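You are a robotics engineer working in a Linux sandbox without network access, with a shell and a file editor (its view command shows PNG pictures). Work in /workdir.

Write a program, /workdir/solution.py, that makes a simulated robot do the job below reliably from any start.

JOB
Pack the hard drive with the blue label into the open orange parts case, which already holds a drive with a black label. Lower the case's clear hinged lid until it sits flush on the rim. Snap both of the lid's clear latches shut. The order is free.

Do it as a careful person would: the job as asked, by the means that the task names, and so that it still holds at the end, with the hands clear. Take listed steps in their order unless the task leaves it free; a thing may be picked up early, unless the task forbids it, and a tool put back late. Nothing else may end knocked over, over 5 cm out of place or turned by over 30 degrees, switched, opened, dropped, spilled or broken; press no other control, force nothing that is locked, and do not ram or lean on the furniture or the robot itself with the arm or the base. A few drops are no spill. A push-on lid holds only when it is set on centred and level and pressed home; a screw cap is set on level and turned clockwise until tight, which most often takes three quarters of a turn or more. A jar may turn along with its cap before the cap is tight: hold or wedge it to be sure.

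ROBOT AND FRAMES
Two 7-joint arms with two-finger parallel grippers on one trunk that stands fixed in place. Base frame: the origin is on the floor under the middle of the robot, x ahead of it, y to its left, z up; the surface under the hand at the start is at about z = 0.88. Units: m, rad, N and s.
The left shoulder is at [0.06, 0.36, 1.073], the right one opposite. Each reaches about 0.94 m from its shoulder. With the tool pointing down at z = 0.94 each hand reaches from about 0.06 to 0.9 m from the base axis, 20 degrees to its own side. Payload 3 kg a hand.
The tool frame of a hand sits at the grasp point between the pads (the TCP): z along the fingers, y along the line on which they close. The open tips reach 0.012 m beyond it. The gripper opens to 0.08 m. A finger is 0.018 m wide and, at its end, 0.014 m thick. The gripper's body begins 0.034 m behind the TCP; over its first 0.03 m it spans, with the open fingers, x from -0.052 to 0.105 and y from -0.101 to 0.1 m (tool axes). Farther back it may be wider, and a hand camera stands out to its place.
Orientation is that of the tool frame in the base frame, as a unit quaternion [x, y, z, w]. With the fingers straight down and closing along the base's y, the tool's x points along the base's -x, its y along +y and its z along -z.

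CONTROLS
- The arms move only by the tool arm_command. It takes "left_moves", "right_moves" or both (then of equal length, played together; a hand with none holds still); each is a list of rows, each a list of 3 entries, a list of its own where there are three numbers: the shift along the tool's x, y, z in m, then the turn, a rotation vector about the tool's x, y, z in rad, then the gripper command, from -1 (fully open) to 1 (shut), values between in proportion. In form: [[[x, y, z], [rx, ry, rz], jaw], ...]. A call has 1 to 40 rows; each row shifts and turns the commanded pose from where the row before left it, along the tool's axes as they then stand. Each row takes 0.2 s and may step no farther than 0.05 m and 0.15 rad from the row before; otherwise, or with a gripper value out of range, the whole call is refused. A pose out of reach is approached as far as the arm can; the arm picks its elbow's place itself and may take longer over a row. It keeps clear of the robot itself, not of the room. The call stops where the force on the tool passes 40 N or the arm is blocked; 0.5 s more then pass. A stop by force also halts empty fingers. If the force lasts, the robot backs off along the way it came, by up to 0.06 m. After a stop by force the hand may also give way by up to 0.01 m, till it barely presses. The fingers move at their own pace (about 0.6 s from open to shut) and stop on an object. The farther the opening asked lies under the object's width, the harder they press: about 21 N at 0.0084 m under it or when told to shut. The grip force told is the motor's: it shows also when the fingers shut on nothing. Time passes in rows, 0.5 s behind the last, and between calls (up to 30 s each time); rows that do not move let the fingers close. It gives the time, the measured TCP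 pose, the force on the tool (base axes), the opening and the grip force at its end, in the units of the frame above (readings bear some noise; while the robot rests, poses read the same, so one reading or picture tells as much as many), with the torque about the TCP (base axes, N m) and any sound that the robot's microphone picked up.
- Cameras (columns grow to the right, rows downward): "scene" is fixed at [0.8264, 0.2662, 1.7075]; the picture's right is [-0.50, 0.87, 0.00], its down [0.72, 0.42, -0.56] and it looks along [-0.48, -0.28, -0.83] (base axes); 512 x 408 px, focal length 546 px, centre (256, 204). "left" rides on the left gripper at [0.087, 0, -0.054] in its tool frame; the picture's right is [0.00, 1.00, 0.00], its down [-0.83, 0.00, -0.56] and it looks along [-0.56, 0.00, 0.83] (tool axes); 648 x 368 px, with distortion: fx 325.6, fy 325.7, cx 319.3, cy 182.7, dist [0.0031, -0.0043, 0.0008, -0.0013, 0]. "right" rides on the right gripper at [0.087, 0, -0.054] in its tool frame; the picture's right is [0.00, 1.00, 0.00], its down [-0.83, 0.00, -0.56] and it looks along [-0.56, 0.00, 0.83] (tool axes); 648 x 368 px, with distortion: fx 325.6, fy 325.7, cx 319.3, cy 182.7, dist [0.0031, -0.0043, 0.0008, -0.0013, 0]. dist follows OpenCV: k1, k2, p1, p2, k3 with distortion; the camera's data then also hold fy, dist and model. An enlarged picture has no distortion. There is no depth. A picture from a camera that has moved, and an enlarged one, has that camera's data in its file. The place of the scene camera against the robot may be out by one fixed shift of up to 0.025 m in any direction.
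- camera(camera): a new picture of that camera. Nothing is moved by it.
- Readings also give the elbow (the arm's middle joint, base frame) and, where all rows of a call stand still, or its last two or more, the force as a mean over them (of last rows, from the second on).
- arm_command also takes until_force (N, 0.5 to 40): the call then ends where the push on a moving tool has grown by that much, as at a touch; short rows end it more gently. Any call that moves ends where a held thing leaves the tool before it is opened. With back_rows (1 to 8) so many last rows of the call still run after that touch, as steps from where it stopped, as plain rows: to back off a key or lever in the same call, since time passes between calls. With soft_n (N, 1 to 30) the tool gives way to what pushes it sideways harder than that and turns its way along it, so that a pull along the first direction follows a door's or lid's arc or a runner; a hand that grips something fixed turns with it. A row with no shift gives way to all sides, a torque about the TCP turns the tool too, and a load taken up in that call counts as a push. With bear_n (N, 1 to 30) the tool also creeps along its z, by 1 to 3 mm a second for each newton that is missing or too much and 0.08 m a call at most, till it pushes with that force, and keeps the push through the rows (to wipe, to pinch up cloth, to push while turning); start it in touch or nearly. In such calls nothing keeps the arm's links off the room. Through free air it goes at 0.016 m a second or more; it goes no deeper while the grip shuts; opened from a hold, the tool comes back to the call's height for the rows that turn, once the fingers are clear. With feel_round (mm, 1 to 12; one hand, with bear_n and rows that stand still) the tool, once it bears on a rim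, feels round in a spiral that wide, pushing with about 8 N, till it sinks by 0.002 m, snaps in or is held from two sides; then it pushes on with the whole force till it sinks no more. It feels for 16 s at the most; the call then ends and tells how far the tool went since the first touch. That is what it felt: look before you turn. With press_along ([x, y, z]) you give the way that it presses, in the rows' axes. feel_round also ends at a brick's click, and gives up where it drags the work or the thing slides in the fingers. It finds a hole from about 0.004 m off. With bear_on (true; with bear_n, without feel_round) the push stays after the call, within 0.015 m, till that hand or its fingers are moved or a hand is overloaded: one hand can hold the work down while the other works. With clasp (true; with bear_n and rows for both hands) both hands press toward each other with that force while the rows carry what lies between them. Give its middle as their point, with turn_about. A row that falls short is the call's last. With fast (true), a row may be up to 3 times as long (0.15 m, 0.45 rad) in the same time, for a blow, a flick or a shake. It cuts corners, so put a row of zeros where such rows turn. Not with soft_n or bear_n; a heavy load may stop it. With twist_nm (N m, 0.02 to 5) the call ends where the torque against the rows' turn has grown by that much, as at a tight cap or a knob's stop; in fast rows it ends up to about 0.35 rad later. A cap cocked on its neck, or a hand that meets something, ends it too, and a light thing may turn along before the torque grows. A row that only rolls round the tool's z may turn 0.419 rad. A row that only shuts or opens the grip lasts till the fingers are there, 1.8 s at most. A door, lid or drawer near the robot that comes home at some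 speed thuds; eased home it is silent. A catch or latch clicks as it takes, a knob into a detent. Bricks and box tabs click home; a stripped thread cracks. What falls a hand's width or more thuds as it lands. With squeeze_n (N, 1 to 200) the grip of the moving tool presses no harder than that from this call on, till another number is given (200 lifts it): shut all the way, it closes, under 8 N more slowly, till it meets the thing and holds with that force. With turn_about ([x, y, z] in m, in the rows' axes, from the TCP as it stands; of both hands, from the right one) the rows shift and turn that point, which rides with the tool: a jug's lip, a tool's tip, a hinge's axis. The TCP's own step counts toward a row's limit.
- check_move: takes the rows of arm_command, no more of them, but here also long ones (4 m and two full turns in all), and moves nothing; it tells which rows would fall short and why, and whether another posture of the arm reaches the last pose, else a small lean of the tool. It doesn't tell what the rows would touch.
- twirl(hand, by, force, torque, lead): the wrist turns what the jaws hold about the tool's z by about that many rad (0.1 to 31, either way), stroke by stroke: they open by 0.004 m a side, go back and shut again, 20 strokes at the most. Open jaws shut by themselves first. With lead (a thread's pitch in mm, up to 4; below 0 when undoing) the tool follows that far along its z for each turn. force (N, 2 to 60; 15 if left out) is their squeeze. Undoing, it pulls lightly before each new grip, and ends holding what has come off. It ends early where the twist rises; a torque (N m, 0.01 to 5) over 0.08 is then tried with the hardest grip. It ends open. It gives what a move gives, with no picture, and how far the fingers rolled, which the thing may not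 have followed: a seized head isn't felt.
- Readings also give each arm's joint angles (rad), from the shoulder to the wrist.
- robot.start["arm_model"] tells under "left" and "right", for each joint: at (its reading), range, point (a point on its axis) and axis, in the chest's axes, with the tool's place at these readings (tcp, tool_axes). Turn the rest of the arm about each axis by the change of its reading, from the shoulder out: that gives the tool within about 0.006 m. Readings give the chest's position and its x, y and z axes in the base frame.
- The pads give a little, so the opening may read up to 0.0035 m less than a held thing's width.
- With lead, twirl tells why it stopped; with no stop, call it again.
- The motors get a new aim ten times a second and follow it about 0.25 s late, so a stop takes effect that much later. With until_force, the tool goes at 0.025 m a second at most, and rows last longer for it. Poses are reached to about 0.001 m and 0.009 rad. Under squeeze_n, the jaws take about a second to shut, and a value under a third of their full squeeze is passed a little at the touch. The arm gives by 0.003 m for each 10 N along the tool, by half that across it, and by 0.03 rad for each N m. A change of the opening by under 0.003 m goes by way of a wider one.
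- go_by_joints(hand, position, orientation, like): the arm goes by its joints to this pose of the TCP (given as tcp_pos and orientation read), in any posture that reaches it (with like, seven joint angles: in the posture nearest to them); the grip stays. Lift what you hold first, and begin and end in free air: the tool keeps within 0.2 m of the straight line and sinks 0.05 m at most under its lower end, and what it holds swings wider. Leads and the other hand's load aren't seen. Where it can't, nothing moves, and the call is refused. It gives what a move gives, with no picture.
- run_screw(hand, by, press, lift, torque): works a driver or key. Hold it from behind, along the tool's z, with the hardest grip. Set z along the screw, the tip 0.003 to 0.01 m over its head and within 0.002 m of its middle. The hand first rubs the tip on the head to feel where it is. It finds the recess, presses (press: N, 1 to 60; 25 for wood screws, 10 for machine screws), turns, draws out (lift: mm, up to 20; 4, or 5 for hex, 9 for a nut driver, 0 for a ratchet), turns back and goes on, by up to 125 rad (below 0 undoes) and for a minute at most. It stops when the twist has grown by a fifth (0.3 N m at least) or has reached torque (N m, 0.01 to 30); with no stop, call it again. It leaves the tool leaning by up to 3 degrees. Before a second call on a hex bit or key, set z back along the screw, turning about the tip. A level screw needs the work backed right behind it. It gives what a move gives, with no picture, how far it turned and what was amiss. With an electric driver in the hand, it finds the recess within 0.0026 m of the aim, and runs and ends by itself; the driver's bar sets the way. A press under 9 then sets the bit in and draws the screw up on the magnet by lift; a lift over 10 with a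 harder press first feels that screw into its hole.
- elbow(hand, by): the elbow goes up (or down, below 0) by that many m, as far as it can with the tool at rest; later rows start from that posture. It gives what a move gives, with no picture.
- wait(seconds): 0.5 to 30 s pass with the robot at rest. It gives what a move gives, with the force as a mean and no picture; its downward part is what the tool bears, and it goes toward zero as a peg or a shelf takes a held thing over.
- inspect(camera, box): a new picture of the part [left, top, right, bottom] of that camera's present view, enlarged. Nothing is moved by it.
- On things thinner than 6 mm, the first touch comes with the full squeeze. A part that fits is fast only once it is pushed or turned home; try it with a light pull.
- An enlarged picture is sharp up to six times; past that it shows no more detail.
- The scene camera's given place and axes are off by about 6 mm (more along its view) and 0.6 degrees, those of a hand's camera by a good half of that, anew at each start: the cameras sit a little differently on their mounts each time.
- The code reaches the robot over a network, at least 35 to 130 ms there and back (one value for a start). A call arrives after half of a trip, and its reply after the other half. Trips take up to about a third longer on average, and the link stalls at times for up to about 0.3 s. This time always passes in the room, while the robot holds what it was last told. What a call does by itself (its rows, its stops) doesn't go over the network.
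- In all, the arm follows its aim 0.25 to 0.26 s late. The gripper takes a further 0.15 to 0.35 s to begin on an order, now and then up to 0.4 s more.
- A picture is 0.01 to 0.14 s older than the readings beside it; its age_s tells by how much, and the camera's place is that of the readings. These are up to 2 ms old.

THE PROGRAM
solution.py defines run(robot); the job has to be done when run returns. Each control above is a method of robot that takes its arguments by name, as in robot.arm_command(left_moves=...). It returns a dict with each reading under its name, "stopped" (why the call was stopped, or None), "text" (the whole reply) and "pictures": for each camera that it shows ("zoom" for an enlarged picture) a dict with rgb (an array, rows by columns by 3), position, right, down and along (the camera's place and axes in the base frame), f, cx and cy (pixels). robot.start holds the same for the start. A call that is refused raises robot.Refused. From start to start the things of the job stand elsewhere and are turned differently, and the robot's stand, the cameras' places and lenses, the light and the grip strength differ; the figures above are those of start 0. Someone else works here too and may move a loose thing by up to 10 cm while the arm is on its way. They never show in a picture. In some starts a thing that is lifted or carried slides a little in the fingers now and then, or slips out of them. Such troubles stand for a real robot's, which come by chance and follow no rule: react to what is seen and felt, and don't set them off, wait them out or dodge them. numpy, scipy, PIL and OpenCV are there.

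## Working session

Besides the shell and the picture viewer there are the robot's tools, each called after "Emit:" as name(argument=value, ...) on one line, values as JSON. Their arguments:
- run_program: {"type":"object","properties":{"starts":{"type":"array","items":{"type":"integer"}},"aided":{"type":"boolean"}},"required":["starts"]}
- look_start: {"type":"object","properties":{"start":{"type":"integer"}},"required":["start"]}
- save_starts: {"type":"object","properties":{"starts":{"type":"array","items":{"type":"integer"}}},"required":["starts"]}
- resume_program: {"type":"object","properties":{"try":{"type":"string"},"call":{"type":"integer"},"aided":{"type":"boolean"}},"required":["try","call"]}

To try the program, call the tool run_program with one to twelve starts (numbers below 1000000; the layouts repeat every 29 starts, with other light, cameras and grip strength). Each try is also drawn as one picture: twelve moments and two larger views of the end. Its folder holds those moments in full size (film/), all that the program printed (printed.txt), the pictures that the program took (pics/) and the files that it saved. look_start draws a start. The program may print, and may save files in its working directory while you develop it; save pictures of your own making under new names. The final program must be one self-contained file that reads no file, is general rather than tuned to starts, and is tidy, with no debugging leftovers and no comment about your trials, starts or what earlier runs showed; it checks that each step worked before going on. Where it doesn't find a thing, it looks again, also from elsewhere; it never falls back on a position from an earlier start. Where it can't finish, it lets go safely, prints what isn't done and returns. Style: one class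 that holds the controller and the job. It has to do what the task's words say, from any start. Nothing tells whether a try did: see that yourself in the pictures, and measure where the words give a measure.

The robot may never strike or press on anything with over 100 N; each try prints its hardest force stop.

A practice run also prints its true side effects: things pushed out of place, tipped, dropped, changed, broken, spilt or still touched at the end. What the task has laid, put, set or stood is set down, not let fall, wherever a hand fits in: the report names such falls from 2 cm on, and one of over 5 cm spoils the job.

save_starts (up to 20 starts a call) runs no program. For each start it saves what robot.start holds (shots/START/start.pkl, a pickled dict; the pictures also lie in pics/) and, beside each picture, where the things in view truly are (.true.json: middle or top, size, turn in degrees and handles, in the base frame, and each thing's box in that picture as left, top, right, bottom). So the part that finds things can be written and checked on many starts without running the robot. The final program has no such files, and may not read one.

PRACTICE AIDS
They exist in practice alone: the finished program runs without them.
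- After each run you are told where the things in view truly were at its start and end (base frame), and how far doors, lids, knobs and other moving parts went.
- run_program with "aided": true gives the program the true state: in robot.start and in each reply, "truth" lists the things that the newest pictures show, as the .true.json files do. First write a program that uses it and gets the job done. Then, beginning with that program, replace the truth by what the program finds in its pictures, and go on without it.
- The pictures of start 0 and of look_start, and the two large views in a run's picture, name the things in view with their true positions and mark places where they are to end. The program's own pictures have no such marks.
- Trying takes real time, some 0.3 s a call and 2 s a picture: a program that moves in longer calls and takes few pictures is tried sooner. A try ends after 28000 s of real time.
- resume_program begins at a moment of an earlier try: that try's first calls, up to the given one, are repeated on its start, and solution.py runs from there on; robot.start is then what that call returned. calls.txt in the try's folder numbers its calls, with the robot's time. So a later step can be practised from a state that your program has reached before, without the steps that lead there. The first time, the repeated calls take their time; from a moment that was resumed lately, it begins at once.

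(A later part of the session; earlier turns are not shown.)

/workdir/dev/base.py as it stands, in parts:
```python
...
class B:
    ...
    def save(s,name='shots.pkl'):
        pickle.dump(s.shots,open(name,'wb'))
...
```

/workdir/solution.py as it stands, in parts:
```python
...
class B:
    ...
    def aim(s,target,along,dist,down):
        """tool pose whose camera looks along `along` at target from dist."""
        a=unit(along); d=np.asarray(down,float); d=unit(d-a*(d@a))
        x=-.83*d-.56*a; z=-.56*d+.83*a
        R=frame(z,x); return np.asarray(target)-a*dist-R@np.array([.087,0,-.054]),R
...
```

View /workdir/pics/v.png

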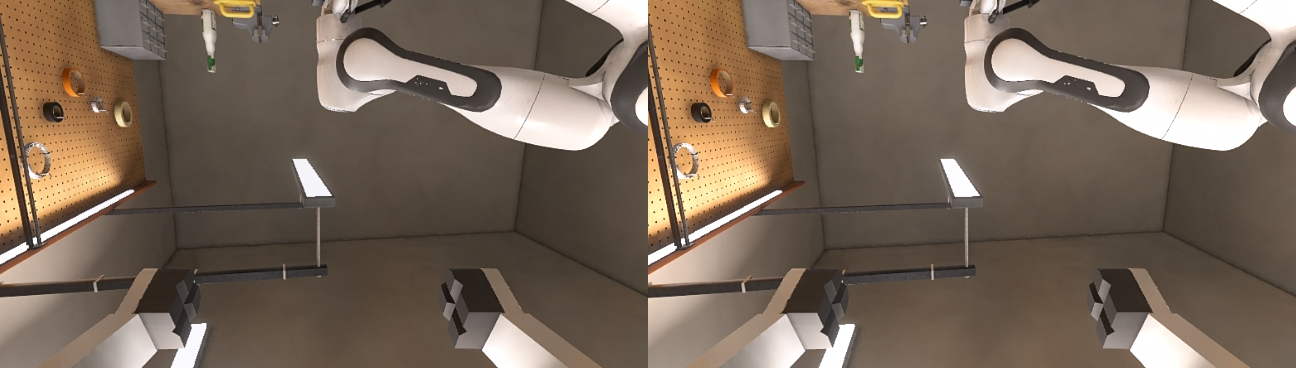

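```bash
cd /workdir; cat > dev/head.py <<'E'
import numpy as np
import cv2
from scipy.spatial.transform import Rotation

UP = np.array([0.0, 0.0, 1.0])
DOWNWARD = np.diag([-1.0, 1.0, -1.0])
BENCH_Z = 0.88
DRIVE = np.array([0.100, 0.070, 0.0095])
RIM_Z = 0.045
HINGE = np.array([0.0, 0.0585, 0.050])
LID_REACH = 0.117
LATCH_X = 0.061
LATCH_PIVOT = np.array([0.0, -0.0605, 0.052])
STACK_Z = 0.0135
CAMERA = np.array([0.087, 0.0, -0.054])
TIP = 0.012


def pose(position=(0, 0, 0), turn=(0, 0, 0)):
    frame = np.eye(4)
    frame[:3, :3] = Rotation.from_rotvec(turn).as_matrix()
    frame[:3, 3] = position
    return frame


def tool_pose(position, yaw, pitch=0.0, roll=0.0):
    frame = pose(position, (0, 0, yaw)) @ pose(turn=(0, -pitch, 0)) @ pose(turn=(roll, 0, 0))
    frame[:3, :3] = frame[:3, :3] @ DOWNWARD
    return frame


def raised(frame, by):
    return pose(UP * by) @ frame


def at_height(frame, z):
    return raised(frame, z - frame[2, 3])


def place(frame, points):
    return np.asarray(points) @ frame[:3, :3].T + frame[:3, 3]


def turn_of(frame):
    return Rotation.from_matrix(frame[:3, :3]).as_rotvec()


def wrap(angle):
    return (angle + np.pi) % (2 * np.pi) - np.pi


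def split_yaw(frame):
    turn = Rotation.from_matrix(frame[:3, :3] @ DOWNWARD)
    _, _, z, w = turn.as_quat()
    yaw = wrap(2 * np.arctan2(z, w))
    return yaw, (Rotation.from_rotvec(-yaw * UP) * turn).as_rotvec()


def between(start, goal, shares, turn=None):
    (yaw0, lean0), (yaw1, lean1) = split_yaw(start), split_yaw(goal)
    turn = wrap(yaw1 - yaw0) if turn is None else turn
    frames = []
    for t in shares:
        frame = pose(start[:3, 3] * (1 - t) + goal[:3, 3] * t, (yaw0 + t * turn) * UP)
        frame = frame @ pose(turn=lean0 * (1 - t) + lean1 * t)
        frame[:3, :3] = frame[:3, :3] @ DOWNWARD
        frames.append(frame)
    return frames


def block(low, high, pitch=0.012):
    axes = [np.linspace(a, b, int(np.ceil((b - a) / pitch)) + 1) for a, b in zip(low, high)]
    grid = np.stack(np.meshgrid(*axes), -1).reshape(-1, 3)
    return grid[(np.isclose(grid, low) | np.isclose(grid, high)).any(1)]


HAND_POINTS = np.vstack([
    block((-0.02, -0.101, -0.045), (0.02, 0.101, -0.032)),
    block((-0.032, -0.104, -0.107), (0.032, 0.104, -0.06), 0.02),
    block((-0.052, -0.018, -0.08), (-0.025, 0.018, -0.043)),
    block((0.03, -0.014, -0.09), (0.107, 0.014, -0.046)),
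    block((-0.046, -0.06, -0.25), (0.07, 0.06, -0.107), 0.025),
    block((-0.01, 0.04, -0.032), (0.01, 0.064, -0.015)),
    block((-0.01, -0.064, -0.032), (0.01, -0.04, -0.015)),
    block((-0.009, 0.04, -0.015), (0.009, 0.054, TIP)),
    block((-0.009, -0.054, -0.015), (0.009, -0.04, TIP))])
DRIVE_POINTS = block(-DRIVE * (0.5, 0.5, 0), DRIVE * (0.5, 0.5, 1))
CASE_BOXES = np.array([[(-0.105, -0.062, 0.0), (0.105, 0.062, 0.047)],
                       [(-0.105, 0.055, 0.0), (0.105, 0.072, 0.168)],
                       [(-0.082, 0.055, 0.0), (0.082, 0.068, 0.194)]])


def clearance(case, points):
    local = place(np.linalg.inv(case), points)[:, None]
    gap = np.maximum(CASE_BOXES[:, 0] - local, local - CASE_BOXES[:, 1])
    return np.linalg.norm(np.maximum(gap, 0), axis=2).min()
E
cat > dev/a1.py <<'E'
import pickle
np.set_printoptions(precision=4, suppress=True, linewidth=160)
class Job:
    def __init__(self, robot):
        self.robot = robot; self.state = robot.start
        self.aim = {h: self.measured(h) for h in ('left','right')}
        self.jaw = {'left': -1.0, 'right': -1.0}
        self.model = robot.start['arm_model']; self.heard=[]; self.log=[]; self.T={}
    def measured(self, hand):
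        return pose(self.state[hand+'_tcp_pos'], Rotation.from_quat(self.state[hand+'_orientation']).as_rotvec())
    def rows(self, hand, frames):
        rows, last = [], self.aim[hand]
        for f in frames:
            step = np.linalg.inv(last) @ f
            rows.append([step[:3,3].tolist(), turn_of(step).tolist(), self.jaw[hand]]); last = f
        return rows
    def play(self, hand, frames, **options):
        for i in range(0, len(frames), 40):
            part = frames[i:i+40]
            self.state = self.robot.arm_command(**{hand+'_moves': self.rows(hand, part)}, **options)
            self.aim[hand] = part[-1]
            if self.state.get('heard'): self.heard.append(self.state['heard']); print('  heard', self.state['heard'])
            x=[l for l in self.state['text'].split('\n') if not l.startswith(('time','left_','right_','chest','left joints','right joints','heard','stops so'))]
            if x and 'until_force' not in options: print('  X',self.state['time'],x)
            if self.state['stopped']:
                self.aim[hand] = self.measured(hand); return False
        e=np.linalg.inv(self.aim[hand])@self.measured(hand)
        if np.linalg.norm(e[:3,3])>.002 or np.linalg.norm(turn_of(e))>.015: print('  off',e[:3,3],turn_of(e))
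        return True
    def line(self, start, goal, turn=None, step=0.035):
        turn = wrap(split_yaw(goal)[0]-split_yaw(start)[0]) if turn is None else turn
        swing = abs(turn)+np.linalg.norm(split_yaw(goal)[1]-split_yaw(start)[1])
        n = int(max(np.linalg.norm(goal[:3,3]-start[:3,3])/step, swing/0.14))+1
        return between(start, goal, np.arange(1,n+1)/n, turn)
    def move(self, hand, goal, step=0.035, **o):
        return self.play(hand, self.line(self.aim[hand], goal, None, step), **o)
    def wrist_angle(self, hand, frame):
        m=self.model[hand]; sh=np.array(m['point'][0]); w=frame[:3,3]-.2*frame[:3,2]
        return np.sign(m['axis'][6][2])*(split_yaw(frame)[0]-np.arctan2(w[1]-sh[1],w[0]-sh[0]))
    def unwound(self, hand, frame):
        mid=np.mean(self.model[hand]['range'][6]); return mid+wrap(self.wrist_angle(hand,frame)-mid)
    def turn_to(self, hand, start, goal, q0=None):
        s=np.sign(self.model[hand]['axis'][6][2])
        q=self.state[hand+'_joint angles'][6] if q0 is None else q0
        q=q+wrap(self.wrist_angle(hand,start)-q)
        t=wrap(split_yaw(goal)[0]-split_yaw(start)[0])
        return t+2*np.pi*round((s*(self.unwound(hand,goal)-q)-t)/(2*np.pi))
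    def route(self, hand, goal):
        a=self.aim[hand]; safe=BENCH_Z+.24
        a1=at_height(a,max(a[2,3],safe)); g1=at_height(goal,max(goal[2,3],safe))
        return (self.line(a,a1) if a1[2,3]>a[2,3] else [])+self.line(a1,g1,self.turn_to(hand,a1,g1),.045)+(self.line(g1,goal) if g1[2,3]>goal[2,3] else [])
    def fly(self, hand, goal): return self.play(hand,self.route(hand,goal))
    def reach(self, hand, frames):
        k=len(frames)//38+1; f=frames[::-1][::k][::-1]
        t=self.robot.check_move(**{hand+'_moves': self.rows(hand,f)})['text']
        if 'short' in t: print('  ',t[:110])
        return 'short' not in t
    def grip(self, hand, opening):
        self.jaw[hand]=float(np.clip(1-opening/.04,-1,1)); self.play(hand,[self.aim[hand]])
    def park(self, hand):
        a=self.aim[hand]; low=at_height(a,BENCH_Z+.24); s=1 if hand=='left' else -1
        g=tool_pose((.24,s*.56,BENCH_Z+.24),0)
        self.play(hand,self.line(a,low)+self.line(low,g,self.turn_to(hand,low,g),.045))
    def look(self, cam, tag):
        r=self.robot.camera(camera=cam); t=r['truth']; p=r['pictures'][cam]
        self.log.append(dict(tag=tag,cam=cam,pic=p,truth=t,tool=self.measured(cam) if cam!='scene' else None,opening=self.state.get(cam+'_opening')))
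        self.take(t,tag); return p
    def take(self,t,tag):
        for x in t:
            n=x['name']
            if n=='hard drive':
                c=self.T.get('case'); 
                if abs(x['centre'][2]-.889)<.0007 and x['tilt']==0: n='black'
                elif x['centre'][0]>.8 and x['centre'][1]>.1: continue
            if n in('hard drive','black','orange parts case','parts case lid','left case latch','right case latch'):
                v=x.get('now') if 'now' in x else (x.get('centre',x.get('top')),x['yaw'],x.get('tilt'))
                if n in self.T and self.T[n]!=v and n!='black': print('  T',tag,n,self.T[n],'->',v)
                self.T[n]=v
    def case(self):
        c,y,_=self.T['orange parts case']; return pose((c[0],c[1],BENCH_Z),(0,0,np.radians(y)))
    def drive(self):
        c,y,_=self.T['hard drive']; return pose((c[0],c[1],BENCH_Z),(0,0,np.radians(y)))
    def view(self, eye, yaw, tilt=0., roll=0.):
        f=tool_pose(eye,yaw,-np.radians(34)+tilt); f=pose(eye)@pose(turn=roll*np.array([np.cos(yaw),np.sin(yaw),0]))@pose(-np.array(eye))@f
        return f@pose(-CAMERA)
    def facing(self, hand, p):
        sh=self.model[hand]['point'][0]; return np.arctan2(p[1]-sh[1],p[0]-sh[0])
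    def calib(self, hand, c):
        az=self.facing(hand,c); s=np.sign(self.model[hand]['axis'][6][2])
        for k,(dy,tilt,roll,back) in enumerate([(0,.08,0,0),(s*1.1,.15,.3,0),(-s*1.2,.15,-.3,0),(-s*.6,.55,0,.13)]):
            yaw=az+dy; eye=np.array([c[0]-back*np.cos(yaw),c[1]-back*np.sin(yaw),BENCH_Z+.36-back*.2])
            self.fly(hand,self.view(eye,yaw,tilt,roll)); self.look(hand,'cal%d'%k)
    def carry(self, hand, case, grasp, held, goal, turn):
        n=int(max(np.linalg.norm((goal-grasp)[:2,3])/.025,abs(turn)/.12))+4
        pts=np.vstack([HAND_POINTS,place(held,DRIVE_POINTS)])
        flat=between(grasp,at_height(goal,grasp[2,3]),np.linspace(0,1,n),turn); hs=[]
        for f in flat:
            for h in np.arange(.03,.25,.01):
                if clearance(case,place(raised(f,h),pts))>.012: break
            hs.append(h)
        hs=np.array(hs); pad=np.pad(hs,1,mode='edge'); hs=np.maximum.reduce([pad[:-2],pad[1:-1],pad[2:]])
        hs=np.array([(hs-.03*abs(np.arange(n)-i)).max() for i in range(n)])
        way=[raised(f,h) for f,h in zip(flat,hs)]
        return self.line(grasp,way[0],step=.015)+way[1:],hs.max()
    def run(self):
        self.take(self.robot.start['truth'],'start')
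        c=self.case()[:3,3]; d=self.drive()[:3,3]
        far=lambda h:max(np.linalg.norm((p-self.model[h]['point'][0])[:2]) for p in(c,d))
        hand=min(('left','right'),key=far); other={'left':'right','right':'left'}
        print('hand',hand,self.T)
        self.park(other[hand]); self.look('scene','scene')
        eye=np.array([.48,0,BENCH_Z+.48]); self.fly(hand,self.view(eye,0,.1)); self.look(hand,'survey')
        self.calib(hand,self.case()[:3,3])
        lean=np.radians(12)
        for attempt in range(3):
            case=self.case(); drive=self.drive(); opts=[]
            goal=case@tool_pose((-.022,0,STACK_Z+.0146),np.pi/2,lean)
            for flip in(0,np.pi):
                g=drive@tool_pose((0,0,.0146),flip,lean); held=np.linalg.inv(g)@drive
                turn=self.turn_to(hand,g,goal,self.unwound(hand,g))
                cl=clearance(case,place(g,HAND_POINTS)); q=self.unwound(hand,g)
                way,top=self.carry(hand,case,g,held,goal,turn)
                ok=self.reach(hand,self.route(hand,g)+way+[goal])
                opts.append((-ok*10-min(cl,.03)*100+abs(turn)*.1+top+max(0,abs(q+.785)-2.4)*3,flip,turn,cl,top,ok))
            print('opts',np.array(opts)); _,flip,turn,cl,top,ok=min(opts)
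            g=drive@tool_pose((0,0,.0146),flip,lean)
            self.jaw[hand]=-1.
            self.fly(hand,raised(g,.24)); self.look(hand,'drive_high')
            g=self.drive()@tool_pose((0,0,.0146),flip,lean)
            self.move(hand,raised(g,.09)@pose((-.02,0,0))); self.look(hand,'drive_mid')
            g=self.drive()@tool_pose((0,0,.0146),flip,lean)
            self.move(hand,raised(g,.025)); self.look(hand,'drive_low')
            g=self.drive()@tool_pose((0,0,.0146),flip,lean); held=np.linalg.inv(g)@self.drive()
            self.move(hand,raised(g,.025))
            if not self.move(hand,g,until_force=5): print('early touch',self.measured(hand)[2,3])
            self.grip(hand,0); print('grip',self.state['time'],self.state[hand+'_opening'],self.state[hand+'_grip_force'])
            self.look(hand,'gripped')
            case=self.case(); goal=case@tool_pose((-.022,0,STACK_Z+.0146),np.pi/2,lean)
            way,top=self.carry(hand,case,g,held,goal,self.turn_to(hand,g,goal))
            ok=self.play(hand,way[:3]); self.look(hand,'lifted')
            ok=ok and self.play(hand,way[3:]); self.look(hand,'over')
            print('over',self.state['time'],self.state[hand+'_opening'],self.state[hand+'_joint angles'])
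            if not ok or self.state[hand+'_opening']<.06:
                self.grip(hand,.08); self.fly(hand,at_height(self.aim[hand],BENCH_Z+.25)); self.look(hand,'lost'); self.look('scene','lost'); continue
            case=self.case(); dc,dy,dt=self.T['hard drive']; m=self.measured(hand)
            off=np.linalg.inv(m)@[*dc,1]; print('in hand',off[:3],dt)
            goal=case@tool_pose((-.022,0,STACK_Z+.0146),np.pi/2,lean)
            goal=goal@pose((held@[0,0,.005,1]-off)[:3]*[1,0,1])
            self.move(hand,raised(goal,.045)); self.look(hand,'over2')
            self.move(hand,raised(goal,-.004),until_force=4); print('down',self.measured(hand)[2,3]-goal[2,3],self.state[hand+'_force'])
            self.grip(hand,.078); self.move(hand,raised(self.aim[hand],.05),step=.02)
            self.move(hand,at_height(self.aim[hand],BENCH_Z+.24)); self.grip(hand,.08); self.look(hand,'placed')
            break
        case=self.case(); c=place(case,(0,-.12,0))
        far=lambda h:np.linalg.norm((c-self.model[h]['point'][0])[:2])-(.12 if h==hand else 0)
        h2=min(('left','right'),key=far)
        if h2!=hand:
            self.park(hand); hand=h2; self.calib(hand,self.case()[:3,3])
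        self.lid(hand)
    def lid(self, hand):
        case=self.case(); al=np.radians(30)
        side=min((0,1),key=lambda k:abs(self.unwound(hand,case@tool_pose((0,0,0),k*np.pi))+.785))
        def ori(p,a): return case@pose(p,(a,0,0))@tool_pose((0,0,0),side*np.pi)
        w=.022
        def fork(th,a,y,d):
            E=HINGE+LID_REACH*np.array([0,-np.cos(th),np.sin(th)])
            Y=np.array([0,np.cos(a),np.sin(a)]); Z=np.array([0,np.sin(a),-np.cos(a)])
            return ori(E-Y*y-Z*(TIP-d),a)
        self.fly(hand,raised(fork(np.radians(92),0,0,.012),.08)); self.look(hand,'lid_above')
        case=self.case()
        self.move(hand,raised(fork(np.radians(92),0,0,.012),.03)); self.grip(hand,w)
        self.move(hand,fork(np.radians(92),0,0,.012),step=.01); self.look(hand,'lid_in')
        def arc(a,b): return [fork(np.radians(t),min(al,np.radians(92-t)),np.interp(t,[20,60,92],[-.006,0,0]),np.interp(t,[6,25],[.008,.012])) for t in np.arange(a,b-.1,-3)]
        self.play(hand,arc(89,44)); self.look(hand,'lid44')
        self.play(hand,arc(41,32)); self.look(hand,'lid32')
        self.play(hand,arc(29,20)); self.look(hand,'lid20')
        self.play(hand,arc(17,8)); self.look(hand,'lid8')
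        Y=np.array([0,np.cos(al),np.sin(al)]); Z=np.array([0,np.sin(al),-np.cos(al)])
        def tip(v,z): return ori(np.array([0,v,z])+Y*w/2-Z*TIP,al)
        self.move(hand,tip(-.056,.050),step=.002); self.look(hand,'lid_a')
        self.move(hand,tip(-.060,.048),step=.001); self.look(hand,'lid_b')
        self.move(hand,tip(-.066,.047),step=.001); self.look(hand,'lid_c')
        self.move(hand,raised(tip(-.07,.047),.04)); self.grip(hand,0)
        self.move(hand,ori((0,-.048,.052+.02+TIP),0)); self.move(hand,ori((0,-.048,.045+TIP),0),until_force=5); print('lid top',self.measured(hand)[2,3]-TIP-BENCH_Z)
        self.move(hand,ori((0,-.048,.052+.02+TIP),0))
        self.grip(hand,.08)
        top=case@self.view(np.array([0,-.03,.26]),side*np.pi,.1); self.move(hand,top); self.look(hand,'closed'); self.grip(hand,0)
        al=np.radians(25); Y=np.array([0,np.cos(al),np.sin(al)]); Z=np.array([0,np.sin(al),-np.cos(al)])
        for x in(-LATCH_X,LATCH_X):
            case=self.case()
            def corner(v,z): return ori(LATCH_PIVOT+[x,v,z]-Y*.014-Z*TIP,al)
            self.move(hand,corner(-.012,.03))
            way=[corner(-.012,.008)]+[corner(-.012,z) for z in np.arange(.004,-.0161,-.004)]+[corner(v,-.019) for v in np.arange(-.010,.0001,.002)]
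            self.play(hand,way); self.look(hand,'latch')
            self.move(hand,corner(-.012,-.019)); self.move(hand,corner(-.02,.03))
        self.grip(hand,.08); self.move(hand,top); self.look(hand,'end')
        print('end',self.state['time'],self.T)
def run(robot):
    j=Job(robot)
    try: j.run()
    finally: pickle.dump(j.log,open('log.pkl','wb'))
E
cat dev/head.py dev/a1.py > solution.py
```

```text
(no output)
```

Emit:
run_program(starts=[0], aided=true)

```text
start 0: the program ran to its end; ended at 118 s after 98 calls; force stops 0; side effects: none; picture: runs/013_start0/film.png
truly, at the start (base frame, m): hard drive middle [0.442, -0.004, 0.885], turned 4.0 degrees; orange parts case top [0.586, 0.138, 0.883], turned -84.0 degrees; parts case lid middle [0.647, 0.144, 0.988], turned to 92.0 degrees (shut 0.0, open 92.0); left case latch middle [0.642, 0.204, 1.064], turned to 80.0 degrees (shut 0.0, open 80.0); right case latch middle [0.655, 0.083, 1.064], turned to 80.0 degrees (shut 0.0, open 80.0); hard drive middle [0.582, 0.174, 0.889], turned -84.0 degrees; parts case middle [0.584, 0.138, 0.903], turned -84.0 degrees; precision screwdriver middle [0.53, 0.521, 0.891], turned -93.0 degrees; board fragment middle [0.7, 0.25, 0.884], turned -90.0 degrees; precision screwdriver middle [0.531, 0.547, 0.891], turned -93.0 degrees; disk eraser switch middle [0.807, 0.206, 0.974], turned to -22.0 degrees (shut -22.0, open 22.0); screwdriver tray middle [0.532, 0.559, 0.9], turned -93.0 degrees; precision screwdriver middle [0.533, 0.573, 0.891], turned -93.0 degrees; monitor socket middle [0.77, 0.285, 0.886], turned -23.0 degrees; plastic offcut middle [0.627, 0.601, 0.922], turned -145.0 degrees; board fragment middle [0.667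, 0.557, 0.896], turned 131.0 degrees
truly, at the end (base frame, m): parts case lid middle [0.591, 0.138, 0.932], turned to -0.0 degrees (shut 0.0, open 92.0); left case latch middle [0.523, 0.191, 0.917], turned to -0.0 degrees (shut 0.0, open 80.0); right case latch middle [0.536, 0.07, 0.917], turned to -0.0 degrees (shut 0.0, open 80.0); parts case middle [0.589, 0.138, 0.903], turned -84.0 degrees; flex offcut middle [0.689, 0.03, 0.888], turned 44.0 degrees; steel bracket middle [0.745, 0.039, 0.884], turned 111.0 degrees; board fragment middle [0.7, 0.25, 0.884], turned -90.0 degrees; lithium cell middle [0.685, -0.18, 0.889], turned -90.0 degrees; disk eraser drawer middle [0.861, 0.14, 0.909], slid to 0.0 (shut 0.0, open 0.125); test button middle [0.801, -0.116, 0.909], slid to -0.0 (shut 0.0, open 0.003); lithium cell middle [0.719, -0.18, 0.889], turned -90.0 degrees; lithium cell middle [0.753, -0.18, 0.889], turned -90.0 degrees; cell tester middle [0.87, -0.07, 0.912], turned -90.0 degrees; disk eraser middle [0.93, 0.14, 0.945], turned -90.0 degrees
truly, parts that move: parts case lid turns from 0 (shut) to 92 (open) degrees: 92 at the start, -0 to 92 on the way, -0 at the end; left case latch turns from 0 (shut) to 80 (open) degrees: 80 at the start, -0 to 80 on the way, -0 at the end; right case latch turns from 0 (shut) to 80 (open) degrees: 80 at the start, -0 to 80 on the way, -0 at the end; disk eraser switch turns from -22 (shut) to 22 (open) degrees: -22 at the start, -22 to -22 on the way, -22 at the end; erase button slides from 0 (shut) to 3 (open) mm: -0 at the start, -0 to -0 on the way, -0 at the end; disk eraser drawer slides from 0 (shut) to 125 (open) mm: 0 at the start, 0 to 0 on the way, 0 at the end; cell tester spring contact slides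 from 0 (shut) to 11 (open) mm: -0 at the start, -0 to -0 on the way, -0 at the end; test button slides from 0 (shut) to 3 (open) mm: -0 at the start, -0 to -0 on the way, -0 at the end
077, 0.885], 0.0, 0)
  off [ 0.0015 -0.001  -0.001 ] [-0.0011  0.0007  0.0002]
over 37.9 0.0002 [-0.73, -0.182, 1.079, 2.129, 0.082, 0.913, 0.419]
opts [[-11.4768   0.       0.1047   0.017    0.21     1.    ]
 [ -9.8374   3.1416   3.2463   0.0037   0.21     1.    ]]
  off [ 0.0021 -0.0007 -0.0013] [-0.0016 -0.005   0.0042]
  off [ 0.0012 -0.0009 -0.0013] [-0.0036 -0.005   0.0044]
grip 52.6 0.0697 20.8
  T gripped hard drive ([0.506, -0.077, 0.885], 0.0, 0) -> ([0.506, -0.078, 0.885], 0.0, 0)
  T lifted hard drive ([0.506, -0.078, 0.885], 0.0, 0) -> ([0.506, -0.079, 0.915], 0.0, 0)
  off [ 0.0006 -0.0023 -0.002 ] [-0.0029  0.0006  0.0024]
  T over hard drive ([0.506, -0.079, 0.915], 0.0, 0) -> ([0.583, 0.158, 1.096], 6.0, 0)
over 57.2 0.0697 [-0.801, -0.206, 1.145, 2.124, 0.117, 0.918, 0.393]
in hand [0.0021 0.0005 0.0102] 0
  T over2 hard drive ([0.583, 0.158, 1.096], 6.0, 0) -> ([0.584, 0.159, 0.944], 6.0, 0)
down -0.0006015519346780351 [-0.4, -0.1, -0.4]
  T placed hard drive ([0.584, 0.159, 0.944], 6.0, 0) -> ([0.584, 0.159, 0.898], 6.0, 0)
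  T lid44 parts case lid 92.0 -> 46.8
  T lid32 orange parts case ([0.586, 0.138, 0.883], -84.0, None) -> ([0.587, 0.138, 0.883], -84.0, None)
  T lid32 parts case lid 46.8 -> 28.2
  T lid20 hard drive ([0.584, 0.159, 0.898], 6.0, 0) -> ([0.585, 0.159, 0.898], 6.0, 0)
  T lid20 parts case lid 28.2 -> 16.8
  heard thud
  T lid8 parts case lid 16.8 -> -0.0
  T lid8 left case latch 80.0 -> 79.9
  T lid8 right case latch 80.0 -> 79.9
  T lid_a hard drive ([0.585, 0.159, 0.898], 6.0, 0) -> ([0.586, 0.159, 0.898], 6.0, 0)
  T lid_a orange parts case ([0.587, 0.138, 0.883], -84.0, None) -> ([0.588, 0.138, 0.883], -84.0, None)
lid top 0.05479999999999996
  heard click
  T latch hard drive ([0.586, 0.159, 0.898], 6.0, 0) -> ([0.588, 0.158, 0.898], 6.0, 0)
  T latch orange parts case ([0.588, 0.138, 0.883], -84.0, None) -> ([0.59, 0.138, 0.883], -84.0, None)
  T latch left case latch 79.9 -> -0.0
  heard click
  T latch hard drive ([0.588, 0.158, 0.898], 6.0, 0) -> ([0.589, 0.159, 0.898], 6.0, 0)
  T latch orange parts case ([0.59, 0.138, 0.883], -84.0, None) -> ([0.591, 0.138, 0.883], -84.0, None)
  T latch right case latch 79.9 -> -0.0
  off [-0.0003 -0.002  -0.0007] [ 0.0023 -0.0015  0.0073]
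end 118.1 {'hard drive': ([0.589, 0.159, 0.898], 6.0, 0), 'orange parts case': ([0.591, 0.138, 0.883], -84.0, None), 'parts case lid': -0.0, 'left case latch': -0.0, 'right case latch': -0.0, 'black': ([0.587, 0.174, 0.889], -84.0, 0)}
```

```bash
cd /workdir; head -16 runs/013_start0/printed.txt | cut -c1-330; cat > dev/show.py <<'E'
import pickle,sys,glob
from PIL import Image,ImageDraw
def load(n): return pickle.load(open(glob.glob(f'/workdir/runs/{int(n):03d}_*/log.pkl')[0],'rb'))
def grid(items,cols=3,scale=1,out='/workdir/pics/v.png'):
    ims=[]
    for tag,a in items:
        i=Image.fromarray(a); i=i.resize((int(i.width*scale),int(i.height*scale)),Image.LANCZOS); ImageDraw.Draw(i).text((4,4),tag,fill=(255,255,0)); ims.append(i)
    w=max(i.width for i in ims); h=max(i.height for i in ims)
    m=Image.new('RGB',(w*cols,h*((len(ims)+cols-1)//cols)))
    for k,i in enumerate(ims): m.paste(i,(w*(k%cols),h*(k//cols)))
    m.save(out)
if __name__=='__main__':
    L=load(sys.argv[1]); tags=sys.argv[4:]
    grid([(f"{k} {e['tag']}",e['pic']['rgb']) for k,e in enumerate(L) if e['tag'] in tags or str(k) in tags],int(sys.argv[2]),float(sys.argv[3]))
E
python3 dev/show.py 13 3 .8 lid_in lid44 lid32 lid20 lid8 lid_a closed latch end
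```

```text
hand left {'hard drive': ([0.442, -0.004, 0.885], 4.0, 0), 'orange parts case': ([0.586, 0.138, 0.883], -84.0, None), 'parts case lid': 92.0, 'left case latch': 80.0, 'right case latch': 80.0, 'black': ([0.582, 0.174, 0.889], -84.0, 0)}
  off [-0.0019  0.0024  0.0014] [ 0.0073 -0.0044 -0.0044]
opts [[-12.7865   0.       0.0349   0.0575   0.21     1.    ]
 [-10.5513   3.1416   3.1765   0.0108   0.21     1.    ]]
  T drive_low hard drive ([0.442, -0.004, 0.885], 4.0, 0) -> ([0.486, -0.055, 0.885], 1.0, 0)
  off [-0.001   0.0019  0.0003] [-0.0065  0.0051 -0.002 ]
early touch 0.9031
grip 33.1 0.0002 16.9
  T gripped hard drive ([0.486, -0.055, 0.885], 1.0, 0) -> ([0.506, -0.077, 0.885], 0.0, 0)
  off [ 0.0015 -0.001  -0.001 ] [-0.0011  0.0007  0.0002]
over 37.9 0.0002 [-0.73, -0.182, 1.079, 2.129, 0.082, 0.913, 0.419]
opts [[-11.4768   0.       0.1047   0.017    0.21     1.    ]
 [ -9.8374   3.1416   3.2463   0.0037   0.21     1.    ]]
  off [ 0.0021 -0.0007 -0.0013] [-0.0016 -0.005   0.0042]
  off [ 0.0012 -0.0009 -0.0013] [-0.0036 -0.005   0.0044]
grip 52.6 0.0697 20.8
```

View /workdir/pics/v.png

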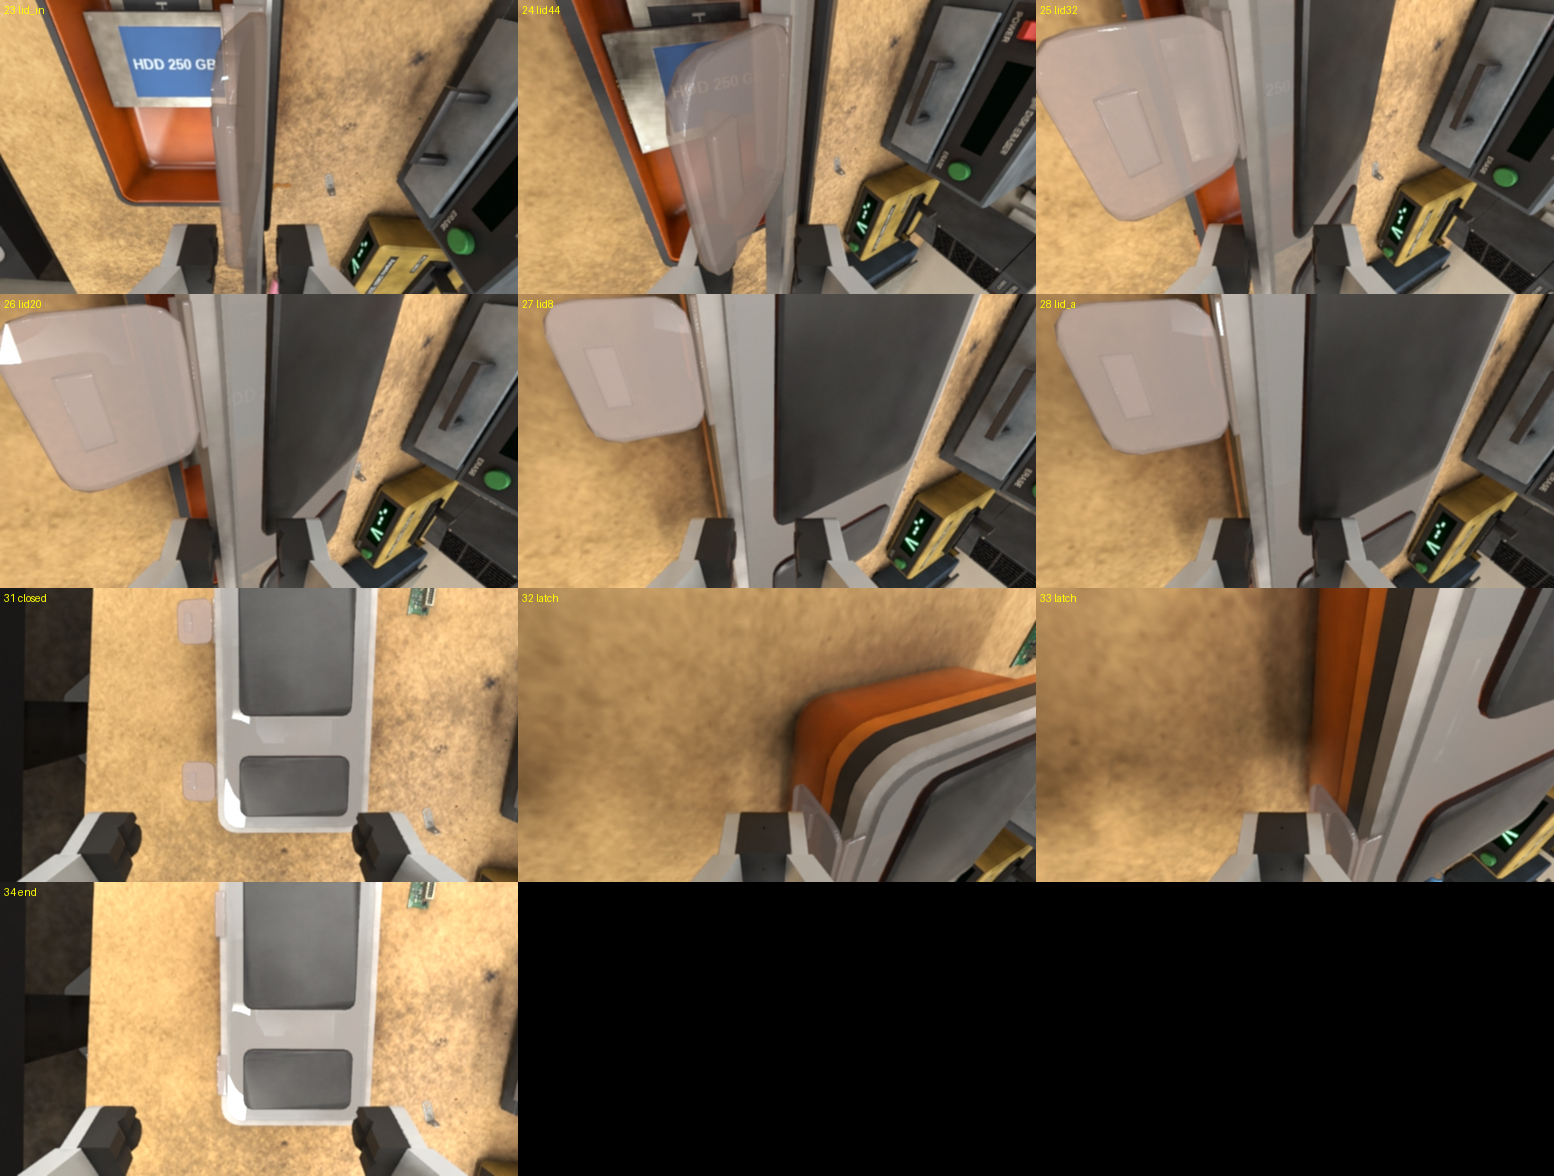

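```bash
cd /workdir; python3 - <<'E'
import re
s=open('dev/a1.py').read()
a=s.index("        w=.022\n"); b=s.index("        self.move(hand,ori((0,-.048,.052+.02+TIP),0)); self.move")
new='''        w=.022
        sh=np.array(self.model[hand]['point'][0]); lx=min((-LATCH_X,LATCH_X),key=lambda x:np.linalg.norm((place(case,(x,0,0))-sh)[:2]))
        def fork(t):
            th=np.radians(t); a=np.clip(np.radians(88-t),0,al)
            e=np.array([0,-np.cos(th),np.sin(th)]); n=np.array([0,np.sin(th),np.cos(th)])
            Y=np.array([0,np.cos(a),np.sin(a)]); Z=np.array([0,np.sin(a),-np.cos(a)])
            push=HINGE+[lx,0,0]+.108*e+.004*n-Y*w/2-Z*TIP
            bear=HINGE+[lx,0,0]+.143*e-.004*n+Y*w/2-Z*(TIP-.013)
            k=np.interp(t,[15,30],[1,0])
            return ori(push*(1-k)+bear*k,a)
        s0=pose(case[:3,1]*.008)@fork(92)
        self.fly(hand,raised(s0,.08)); self.look(hand,'lid_above')
        self.move(hand,raised(s0,.05)); self.grip(hand,w)
        self.move(hand,s0,step=.01); self.look(hand,'lid_in')
        def arc(a,b,s=3): return [fork(t) for t in np.arange(a,b-.1,-s)]
        self.play(hand,arc(92,44)); self.look(hand,'lid44')
        for a,b,st in [(42,36,2),(34,30,2),(28,24,2),(22,18,2),(16,12,2),(10,6,2),(5,2,1),(1,-2,1),(-3,-5,1)]:
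            self.play(hand,arc(a,b,st)); self.look(hand,'lid%d'%b)
        out=pose(-case[:3,1]*.012)@self.aim[hand]
        self.move(hand,out,step=.004); self.move(hand,raised(out,.04)); self.look(hand,'lid_out'); self.grip(hand,0)
'''
s=s[:a]+new+s[b:]
s=s.replace("    def run(self):\n","    def run(self):\n        if self.state['time']>1:\n            self.look('left','r'); return self.lid('left')\n")
open('dev/a1.py','w').write(s)
E
cat dev/head.py dev/a1.py > solution.py; sed -n 46,58p runs/013_start0/calls.txt
```

```text
46 54.2 s camera
47 57.2 s arm_command
48 57.4 s camera
49 59.1 s arm_command
50 59.3 s camera
51 62.2 s arm_command
52 63.5 s arm_command
53 64.7 s arm_command
54 66.4 s arm_command
55 67.2 s arm_command
56 67.3 s camera
57 70.6 s arm_command
58 70.7 s camera
```

Emit:
resume_program(try="013_start0", call=55, aided=true)

```text
start 0: the program ran to its end; ended at 125 s after 51 calls; force stops 3, the hardest at 51 N; side effects: orange case was pushed out of place; picture: runs/014_start0/film.png
truly, at the start (base frame, m): hard drive middle [0.442, -0.004, 0.885], turned 4.0 degrees; orange parts case top [0.586, 0.138, 0.883], turned -84.0 degrees; parts case lid middle [0.647, 0.144, 0.988], turned to 92.0 degrees (shut 0.0, open 92.0); left case latch middle [0.642, 0.204, 1.064], turned to 80.0 degrees (shut 0.0, open 80.0); right case latch middle [0.655, 0.083, 1.064], turned to 80.0 degrees (shut 0.0, open 80.0); hard drive middle [0.582, 0.174, 0.889], turned -84.0 degrees; parts case middle [0.584, 0.138, 0.903], turned -84.0 degrees; precision screwdriver middle [0.53, 0.521, 0.891], turned -93.0 degrees; board fragment middle [0.7, 0.25, 0.884], turned -90.0 degrees; precision screwdriver middle [0.531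, 0.547, 0.891], turned -93.0 degrees; disk eraser switch middle [0.807, 0.206, 0.974], turned to -22.0 degrees (shut -22.0, open 22.0); screwdriver tray middle [0.532, 0.559, 0.9], turned -93.0 degrees; precision screwdriver middle [0.533, 0.573, 0.891], turned -93.0 degrees; monitor socket middle [0.77, 0.285, 0.886], turned -23.0 degrees; plastic offcut middle [0.627, 0.601, 0.922], turned -145.0 degrees; board fragment middle [0.667, 0.557, 0.896], turned 131.0 degrees
truly, at the end (base frame, m): parts case lid middle [0.586, 0.076, 0.932], turned to -0.0 degrees (shut 0.0, open 92.0); left case latch middle [0.517, 0.128, 0.917], turned to -0.0 degrees (shut 0.0, open 80.0); right case latch middle [0.532, 0.007, 0.917], turned to -0.0 degrees (shut 0.0, open 80.0); parts case middle [0.584, 0.076, 0.903], turned -83.0 degrees; flex offcut middle [0.689, 0.03, 0.888], turned 44.0 degrees; steel bracket middle [0.745, 0.039, 0.884], turned 111.0 degrees; board fragment middle [0.7, 0.25, 0.884], turned -90.0 degrees; lithium cell middle [0.685, -0.18, 0.889], turned -90.0 degrees; disk eraser drawer middle [0.861, 0.14, 0.909], slid to 0.0 (shut 0.0, open 0.125); test button middle [0.801, -0.116, 0.909], slid to -0.0 (shut 0.0, open 0.003); lithium cell middle [0.719, -0.18, 0.889], turned -90.0 degrees; lithium cell middle [0.753, -0.18, 0.889], turned -90.0 degrees; cell tester middle [0.87, -0.07, 0.912], turned -90.0 degrees; disk eraser middle [0.93, 0.14, 0.945], turned -90.0 degrees
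truly, parts that move: parts case lid turns from 0 (shut) to 92 (open) degrees: 92 at the start, -0 to 92 on the way, -0 at the end; left case latch turns from 0 (shut) to 80 (open) degrees: 80 at the start, -0 to 80 on the way, -0 at the end; right case latch turns from 0 (shut) to 80 (open) degrees: 80 at the start, -0 to 80 on the way, -0 at the end; disk eraser switch turns from -22 (shut) to 22 (open) degrees: -22 at the start, -22 to -22 on the way, -22 at the end; erase button slides from 0 (shut) to 3 (open) mm: -0 at the start, -0 to -0 on the way, -0 at the end; disk eraser drawer slides from 0 (shut) to 125 (open) mm: 0 at the start, 0 to 0 on the way, 0 at the end; cell tester spring contact slides from 0 (shut) to 11 (open) mm: -0 at the start, -0 to -0 on the way, -0 at the end; test button slides from 0 (shut) to 3 (open) mm: -0 at the start, -0 to -0 on the way, -0 at the end
-> ([0.561, 0.137, 0.883], -80.0, None)
  T lid_out parts case lid 2.2 -> 18.3
  off [ 0.      0.0012 -0.0007] [-0.015  -0.0024 -0.0041]
  heard thud
  X 99.3 ['stopped in row 5 (left hand): the force on the tool passed its limit at 51 N (the readings are from after the stop); the commanded pose is now the measured one']
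lid top 0.09440000000000004
  X 101.4 ['stopped in row 3 (left hand): the force on the tool passed its limit at 44 N (the readings are from after the stop); the commanded pose is now the measured one']
  X 103.9 ["left hand out of reach, approached as far as the arm can: row 1 (row 1: the arm can't take that pose from this posture; short by 0.0 m and 0.052 rad)"]
  off [-0.0009  0.0014 -0.0016] [-0.0228 -0.0008 -0.0056]
  heard thud
  off [-0.0007 -0.003   0.0031] [-0.0182 -0.0067 -0.0136]
  T closed hard drive ([0.558, 0.158, 0.898], 10.0, 0) -> ([0.581, 0.103, 0.898], 7.0, 0)
  T closed orange parts case ([0.561, 0.137, 0.883], -80.0, None) -> ([0.584, 0.076, 0.883], -83.0, None)
  T closed parts case lid 18.3 -> -0.0
  T closed left case latch 80.0 -> 79.9
  T closed right case latch 79.8 -> 79.6
  off [-0.0011 -0.0029  0.0032] [-0.0174 -0.0022 -0.012 ]
  off [ 0.0008 -0.0032  0.0036] [-0.0225  0.0022 -0.0008]
  heard click
  off [ 0.0002 -0.003   0.0036] [-0.0212  0.0036 -0.0005]
  T latch hard drive ([0.581, 0.103, 0.898], 7.0, 0) -> ([0.582, 0.103, 0.898], 7.0, 0)
  T latch orange parts case ([0.584, 0.076, 0.883], -83.0, None) -> ([0.585, 0.076, 0.883], -83.0, None)
  T latch left case latch 79.9 -> -0.0
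  off [ 0.0003 -0.0031  0.0038] [-0.0197  0.0023 -0.0008]
  off [ 0.0001 -0.0044  0.0041] [-0.0197  0.0023 -0.0008]
  off [-0.0005 -0.0043  0.0035] [-0.0198  0.0057 -0.0029]
  heard click
  off [ 0.0006 -0.0028  0.0029] [-0.0227  0.0031 -0.005 ]
  T latch hard drive ([0.582, 0.103, 0.898], 7.0, 0) -> ([0.583, 0.103, 0.898], 7.0, 0)
  T latch orange parts case ([0.585, 0.076, 0.883], -83.0, None) -> ([0.586, 0.076, 0.883], -83.0, None)
  T latch right case latch 79.6 -> -0.0
  off [ 0.001  -0.0024  0.0037] [-0.0226  0.0003 -0.0057]
  off [ 0.0009 -0.0042  0.0043] [-0.0198  0.0005 -0.0056]
  off [ 0.0007 -0.0042  0.0044] [-0.021   0.0015 -0.0039]
  off [ 0.0001 -0.0044  0.0025] [-0.0154 -0.0007 -0.0144]
end 124.6 {'hard drive': ([0.583, 0.103, 0.898], 7.0, 0), 'orange parts case': ([0.586, 0.076, 0.883], -83.0, None), 'parts case lid': -0.0, 'left case latch': -0.0, 'right case latch': -0.0, 'black': ([0.59, 0.116, 0.889], -84.0, 0)}
```

```bash
cd /workdir; grep -v "hard drive" runs/014_start0/printed.txt | head -24 | cut -c1-200; python3 dev/show.py 14 3 .7 lid44 lid30 lid18 lid12 lid6 lid2 lid-2 lid-5 lid_out
```

```text
  T lid44 parts case lid 92.0 -> 43.7
  T lid36 parts case lid 43.7 -> 33.0
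  T lid30 parts case lid 33.0 -> 28.4
  T lid24 orange parts case ([0.586, 0.138, 0.883], -84.0, None) -> ([0.582, 0.138, 0.883], -82.0, None)
  T lid24 parts case lid 28.4 -> 25.7
  T lid24 right case latch 80.0 -> 79.9
  T lid18 orange parts case ([0.582, 0.138, 0.883], -82.0, None) -> ([0.575, 0.139, 0.883], -82.0, None)
  T lid18 parts case lid 25.7 -> 20.0
  off [ 0.0007  0.0009 -0.0027] [-0.0196  0.0022 -0.0019]
  T lid12 orange parts case ([0.575, 0.139, 0.883], -82.0, None) -> ([0.573, 0.139, 0.883], -81.0, None)
  T lid12 parts case lid 20.0 -> 14.1
  off [ 0.0005  0.0038 -0.0066] [-0.0569  0.0054 -0.0045]
  T lid6 parts case lid 14.1 -> 9.1
  off [ 0.0005  0.0051 -0.0091] [-0.0895  0.0036 -0.0041]
  T lid2 parts case lid 9.1 -> 5.6
  off [ 0.0004  0.0078 -0.0128] [-0.1234  0.0003 -0.0041]
  T lid-2 orange parts case ([0.573, 0.139, 0.883], -81.0, None) -> ([0.573, 0.139, 0.884], -81.0, None)
  T lid-2 parts case lid 5.6 -> 2.0
  heard thud
  X 93.5 ['stopped in row 3 (left hand): the force on the tool passed its limit at 40 N (the readings are from after the stop); the commanded pose is now the measured one']
  T lid-5 orange parts case ([0.573, 0.139, 0.884], -81.0, None) -> ([0.576, 0.139, 0.883], -81.0, None)
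  T lid-5 parts case lid 2.0 -> 2.2
  T lid-5 right case latch 79.9 -> 79.8
  X 96.2 ['stopped in row 2 (left hand): the held thing left the tool; the commanded pose is now the measured one']
```

View /workdir/pics/v.png

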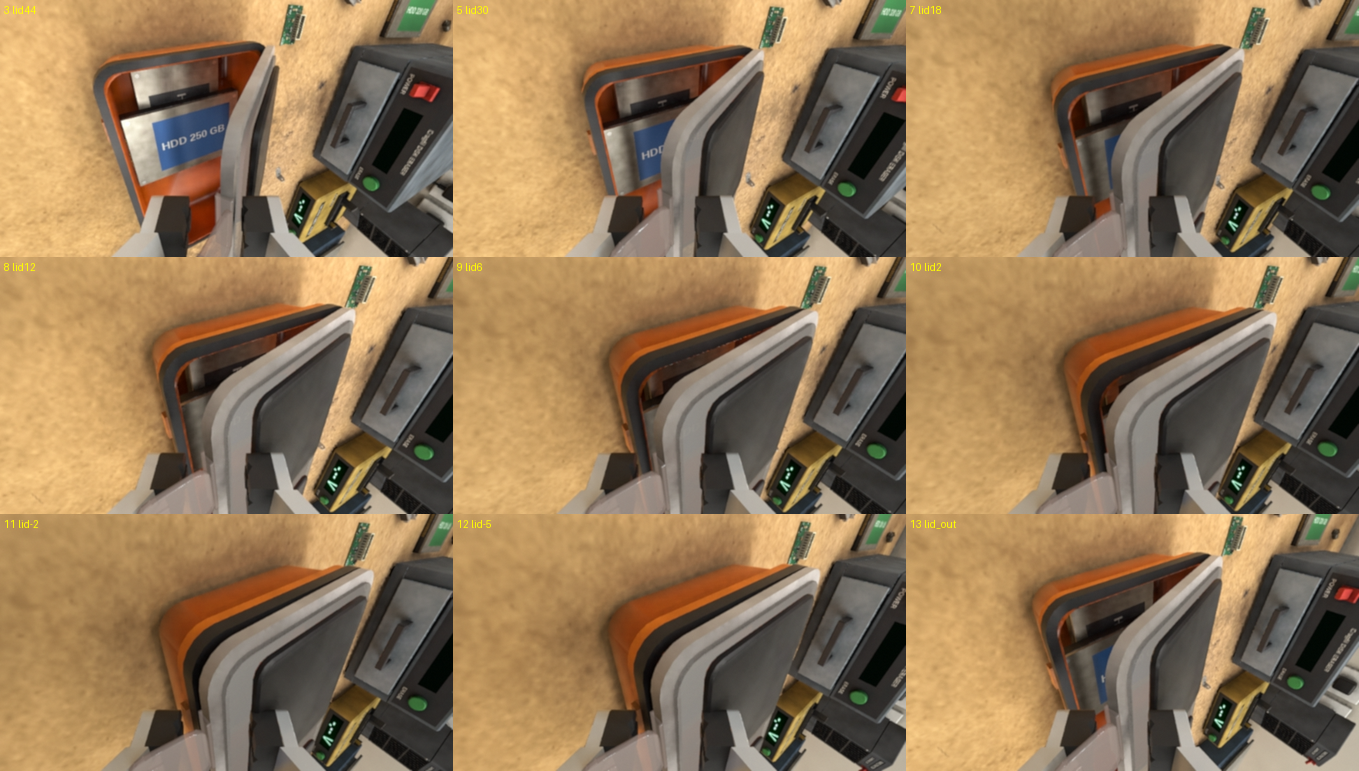

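```bash
cd /workdir; python3 - <<'E'
s=open('dev/a1.py').read()
s=s.replace("w=.022\n","w=.040\n")
s=s.replace("a=np.clip(np.radians(88-t),0,al)","a=np.radians(np.interp(t,[10,30,70,92],[35,15,15,0]))")
s=s.replace("+.108*e+.004*n","+.107*e+.004*n").replace("(TIP-.013)","(TIP-.012)").replace("k=np.interp(t,[15,30],[1,0])","k=np.interp(t,[22,32],[1,0])")
a=s.index("        for a,b,st in [(42"); b=s.index("        self.move(hand,ori((0,-.048,.052+.02+TIP),0)); self.move")
s=s[:a]+'''        for a,b,st in [(42,38,2),(36,34,2),(32,30,2),(28,24,2),(22,18,2),(16,12,2),(10,6,2),(5,2,1)]:
            self.play(hand,arc(a,b,st)); self.look(hand,'lid%d'%b)
        for k in range(4):
            self.move(hand,pose(-case[:3,1]*.003)@self.aim[hand],step=.001); self.look(hand,'out%d'%k)
        self.move(hand,raised(self.aim[hand],.05)); self.look(hand,'lid_out'); self.grip(hand,0)
'''+s[b:]
s=s.replace("if n in self.T and self.T[n]!=v and n!='black'","if n in self.T and self.T[n]!=v and n!='black' and not(n=='hard drive' and self.T['parts case lid']<90) and not('latch' in n and abs(self.T[n]-v)<1)")
open('dev/a1.py','w').write(s)
E
cat dev/head.py dev/a1.py > solution.py
```

```text
(no output)
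```

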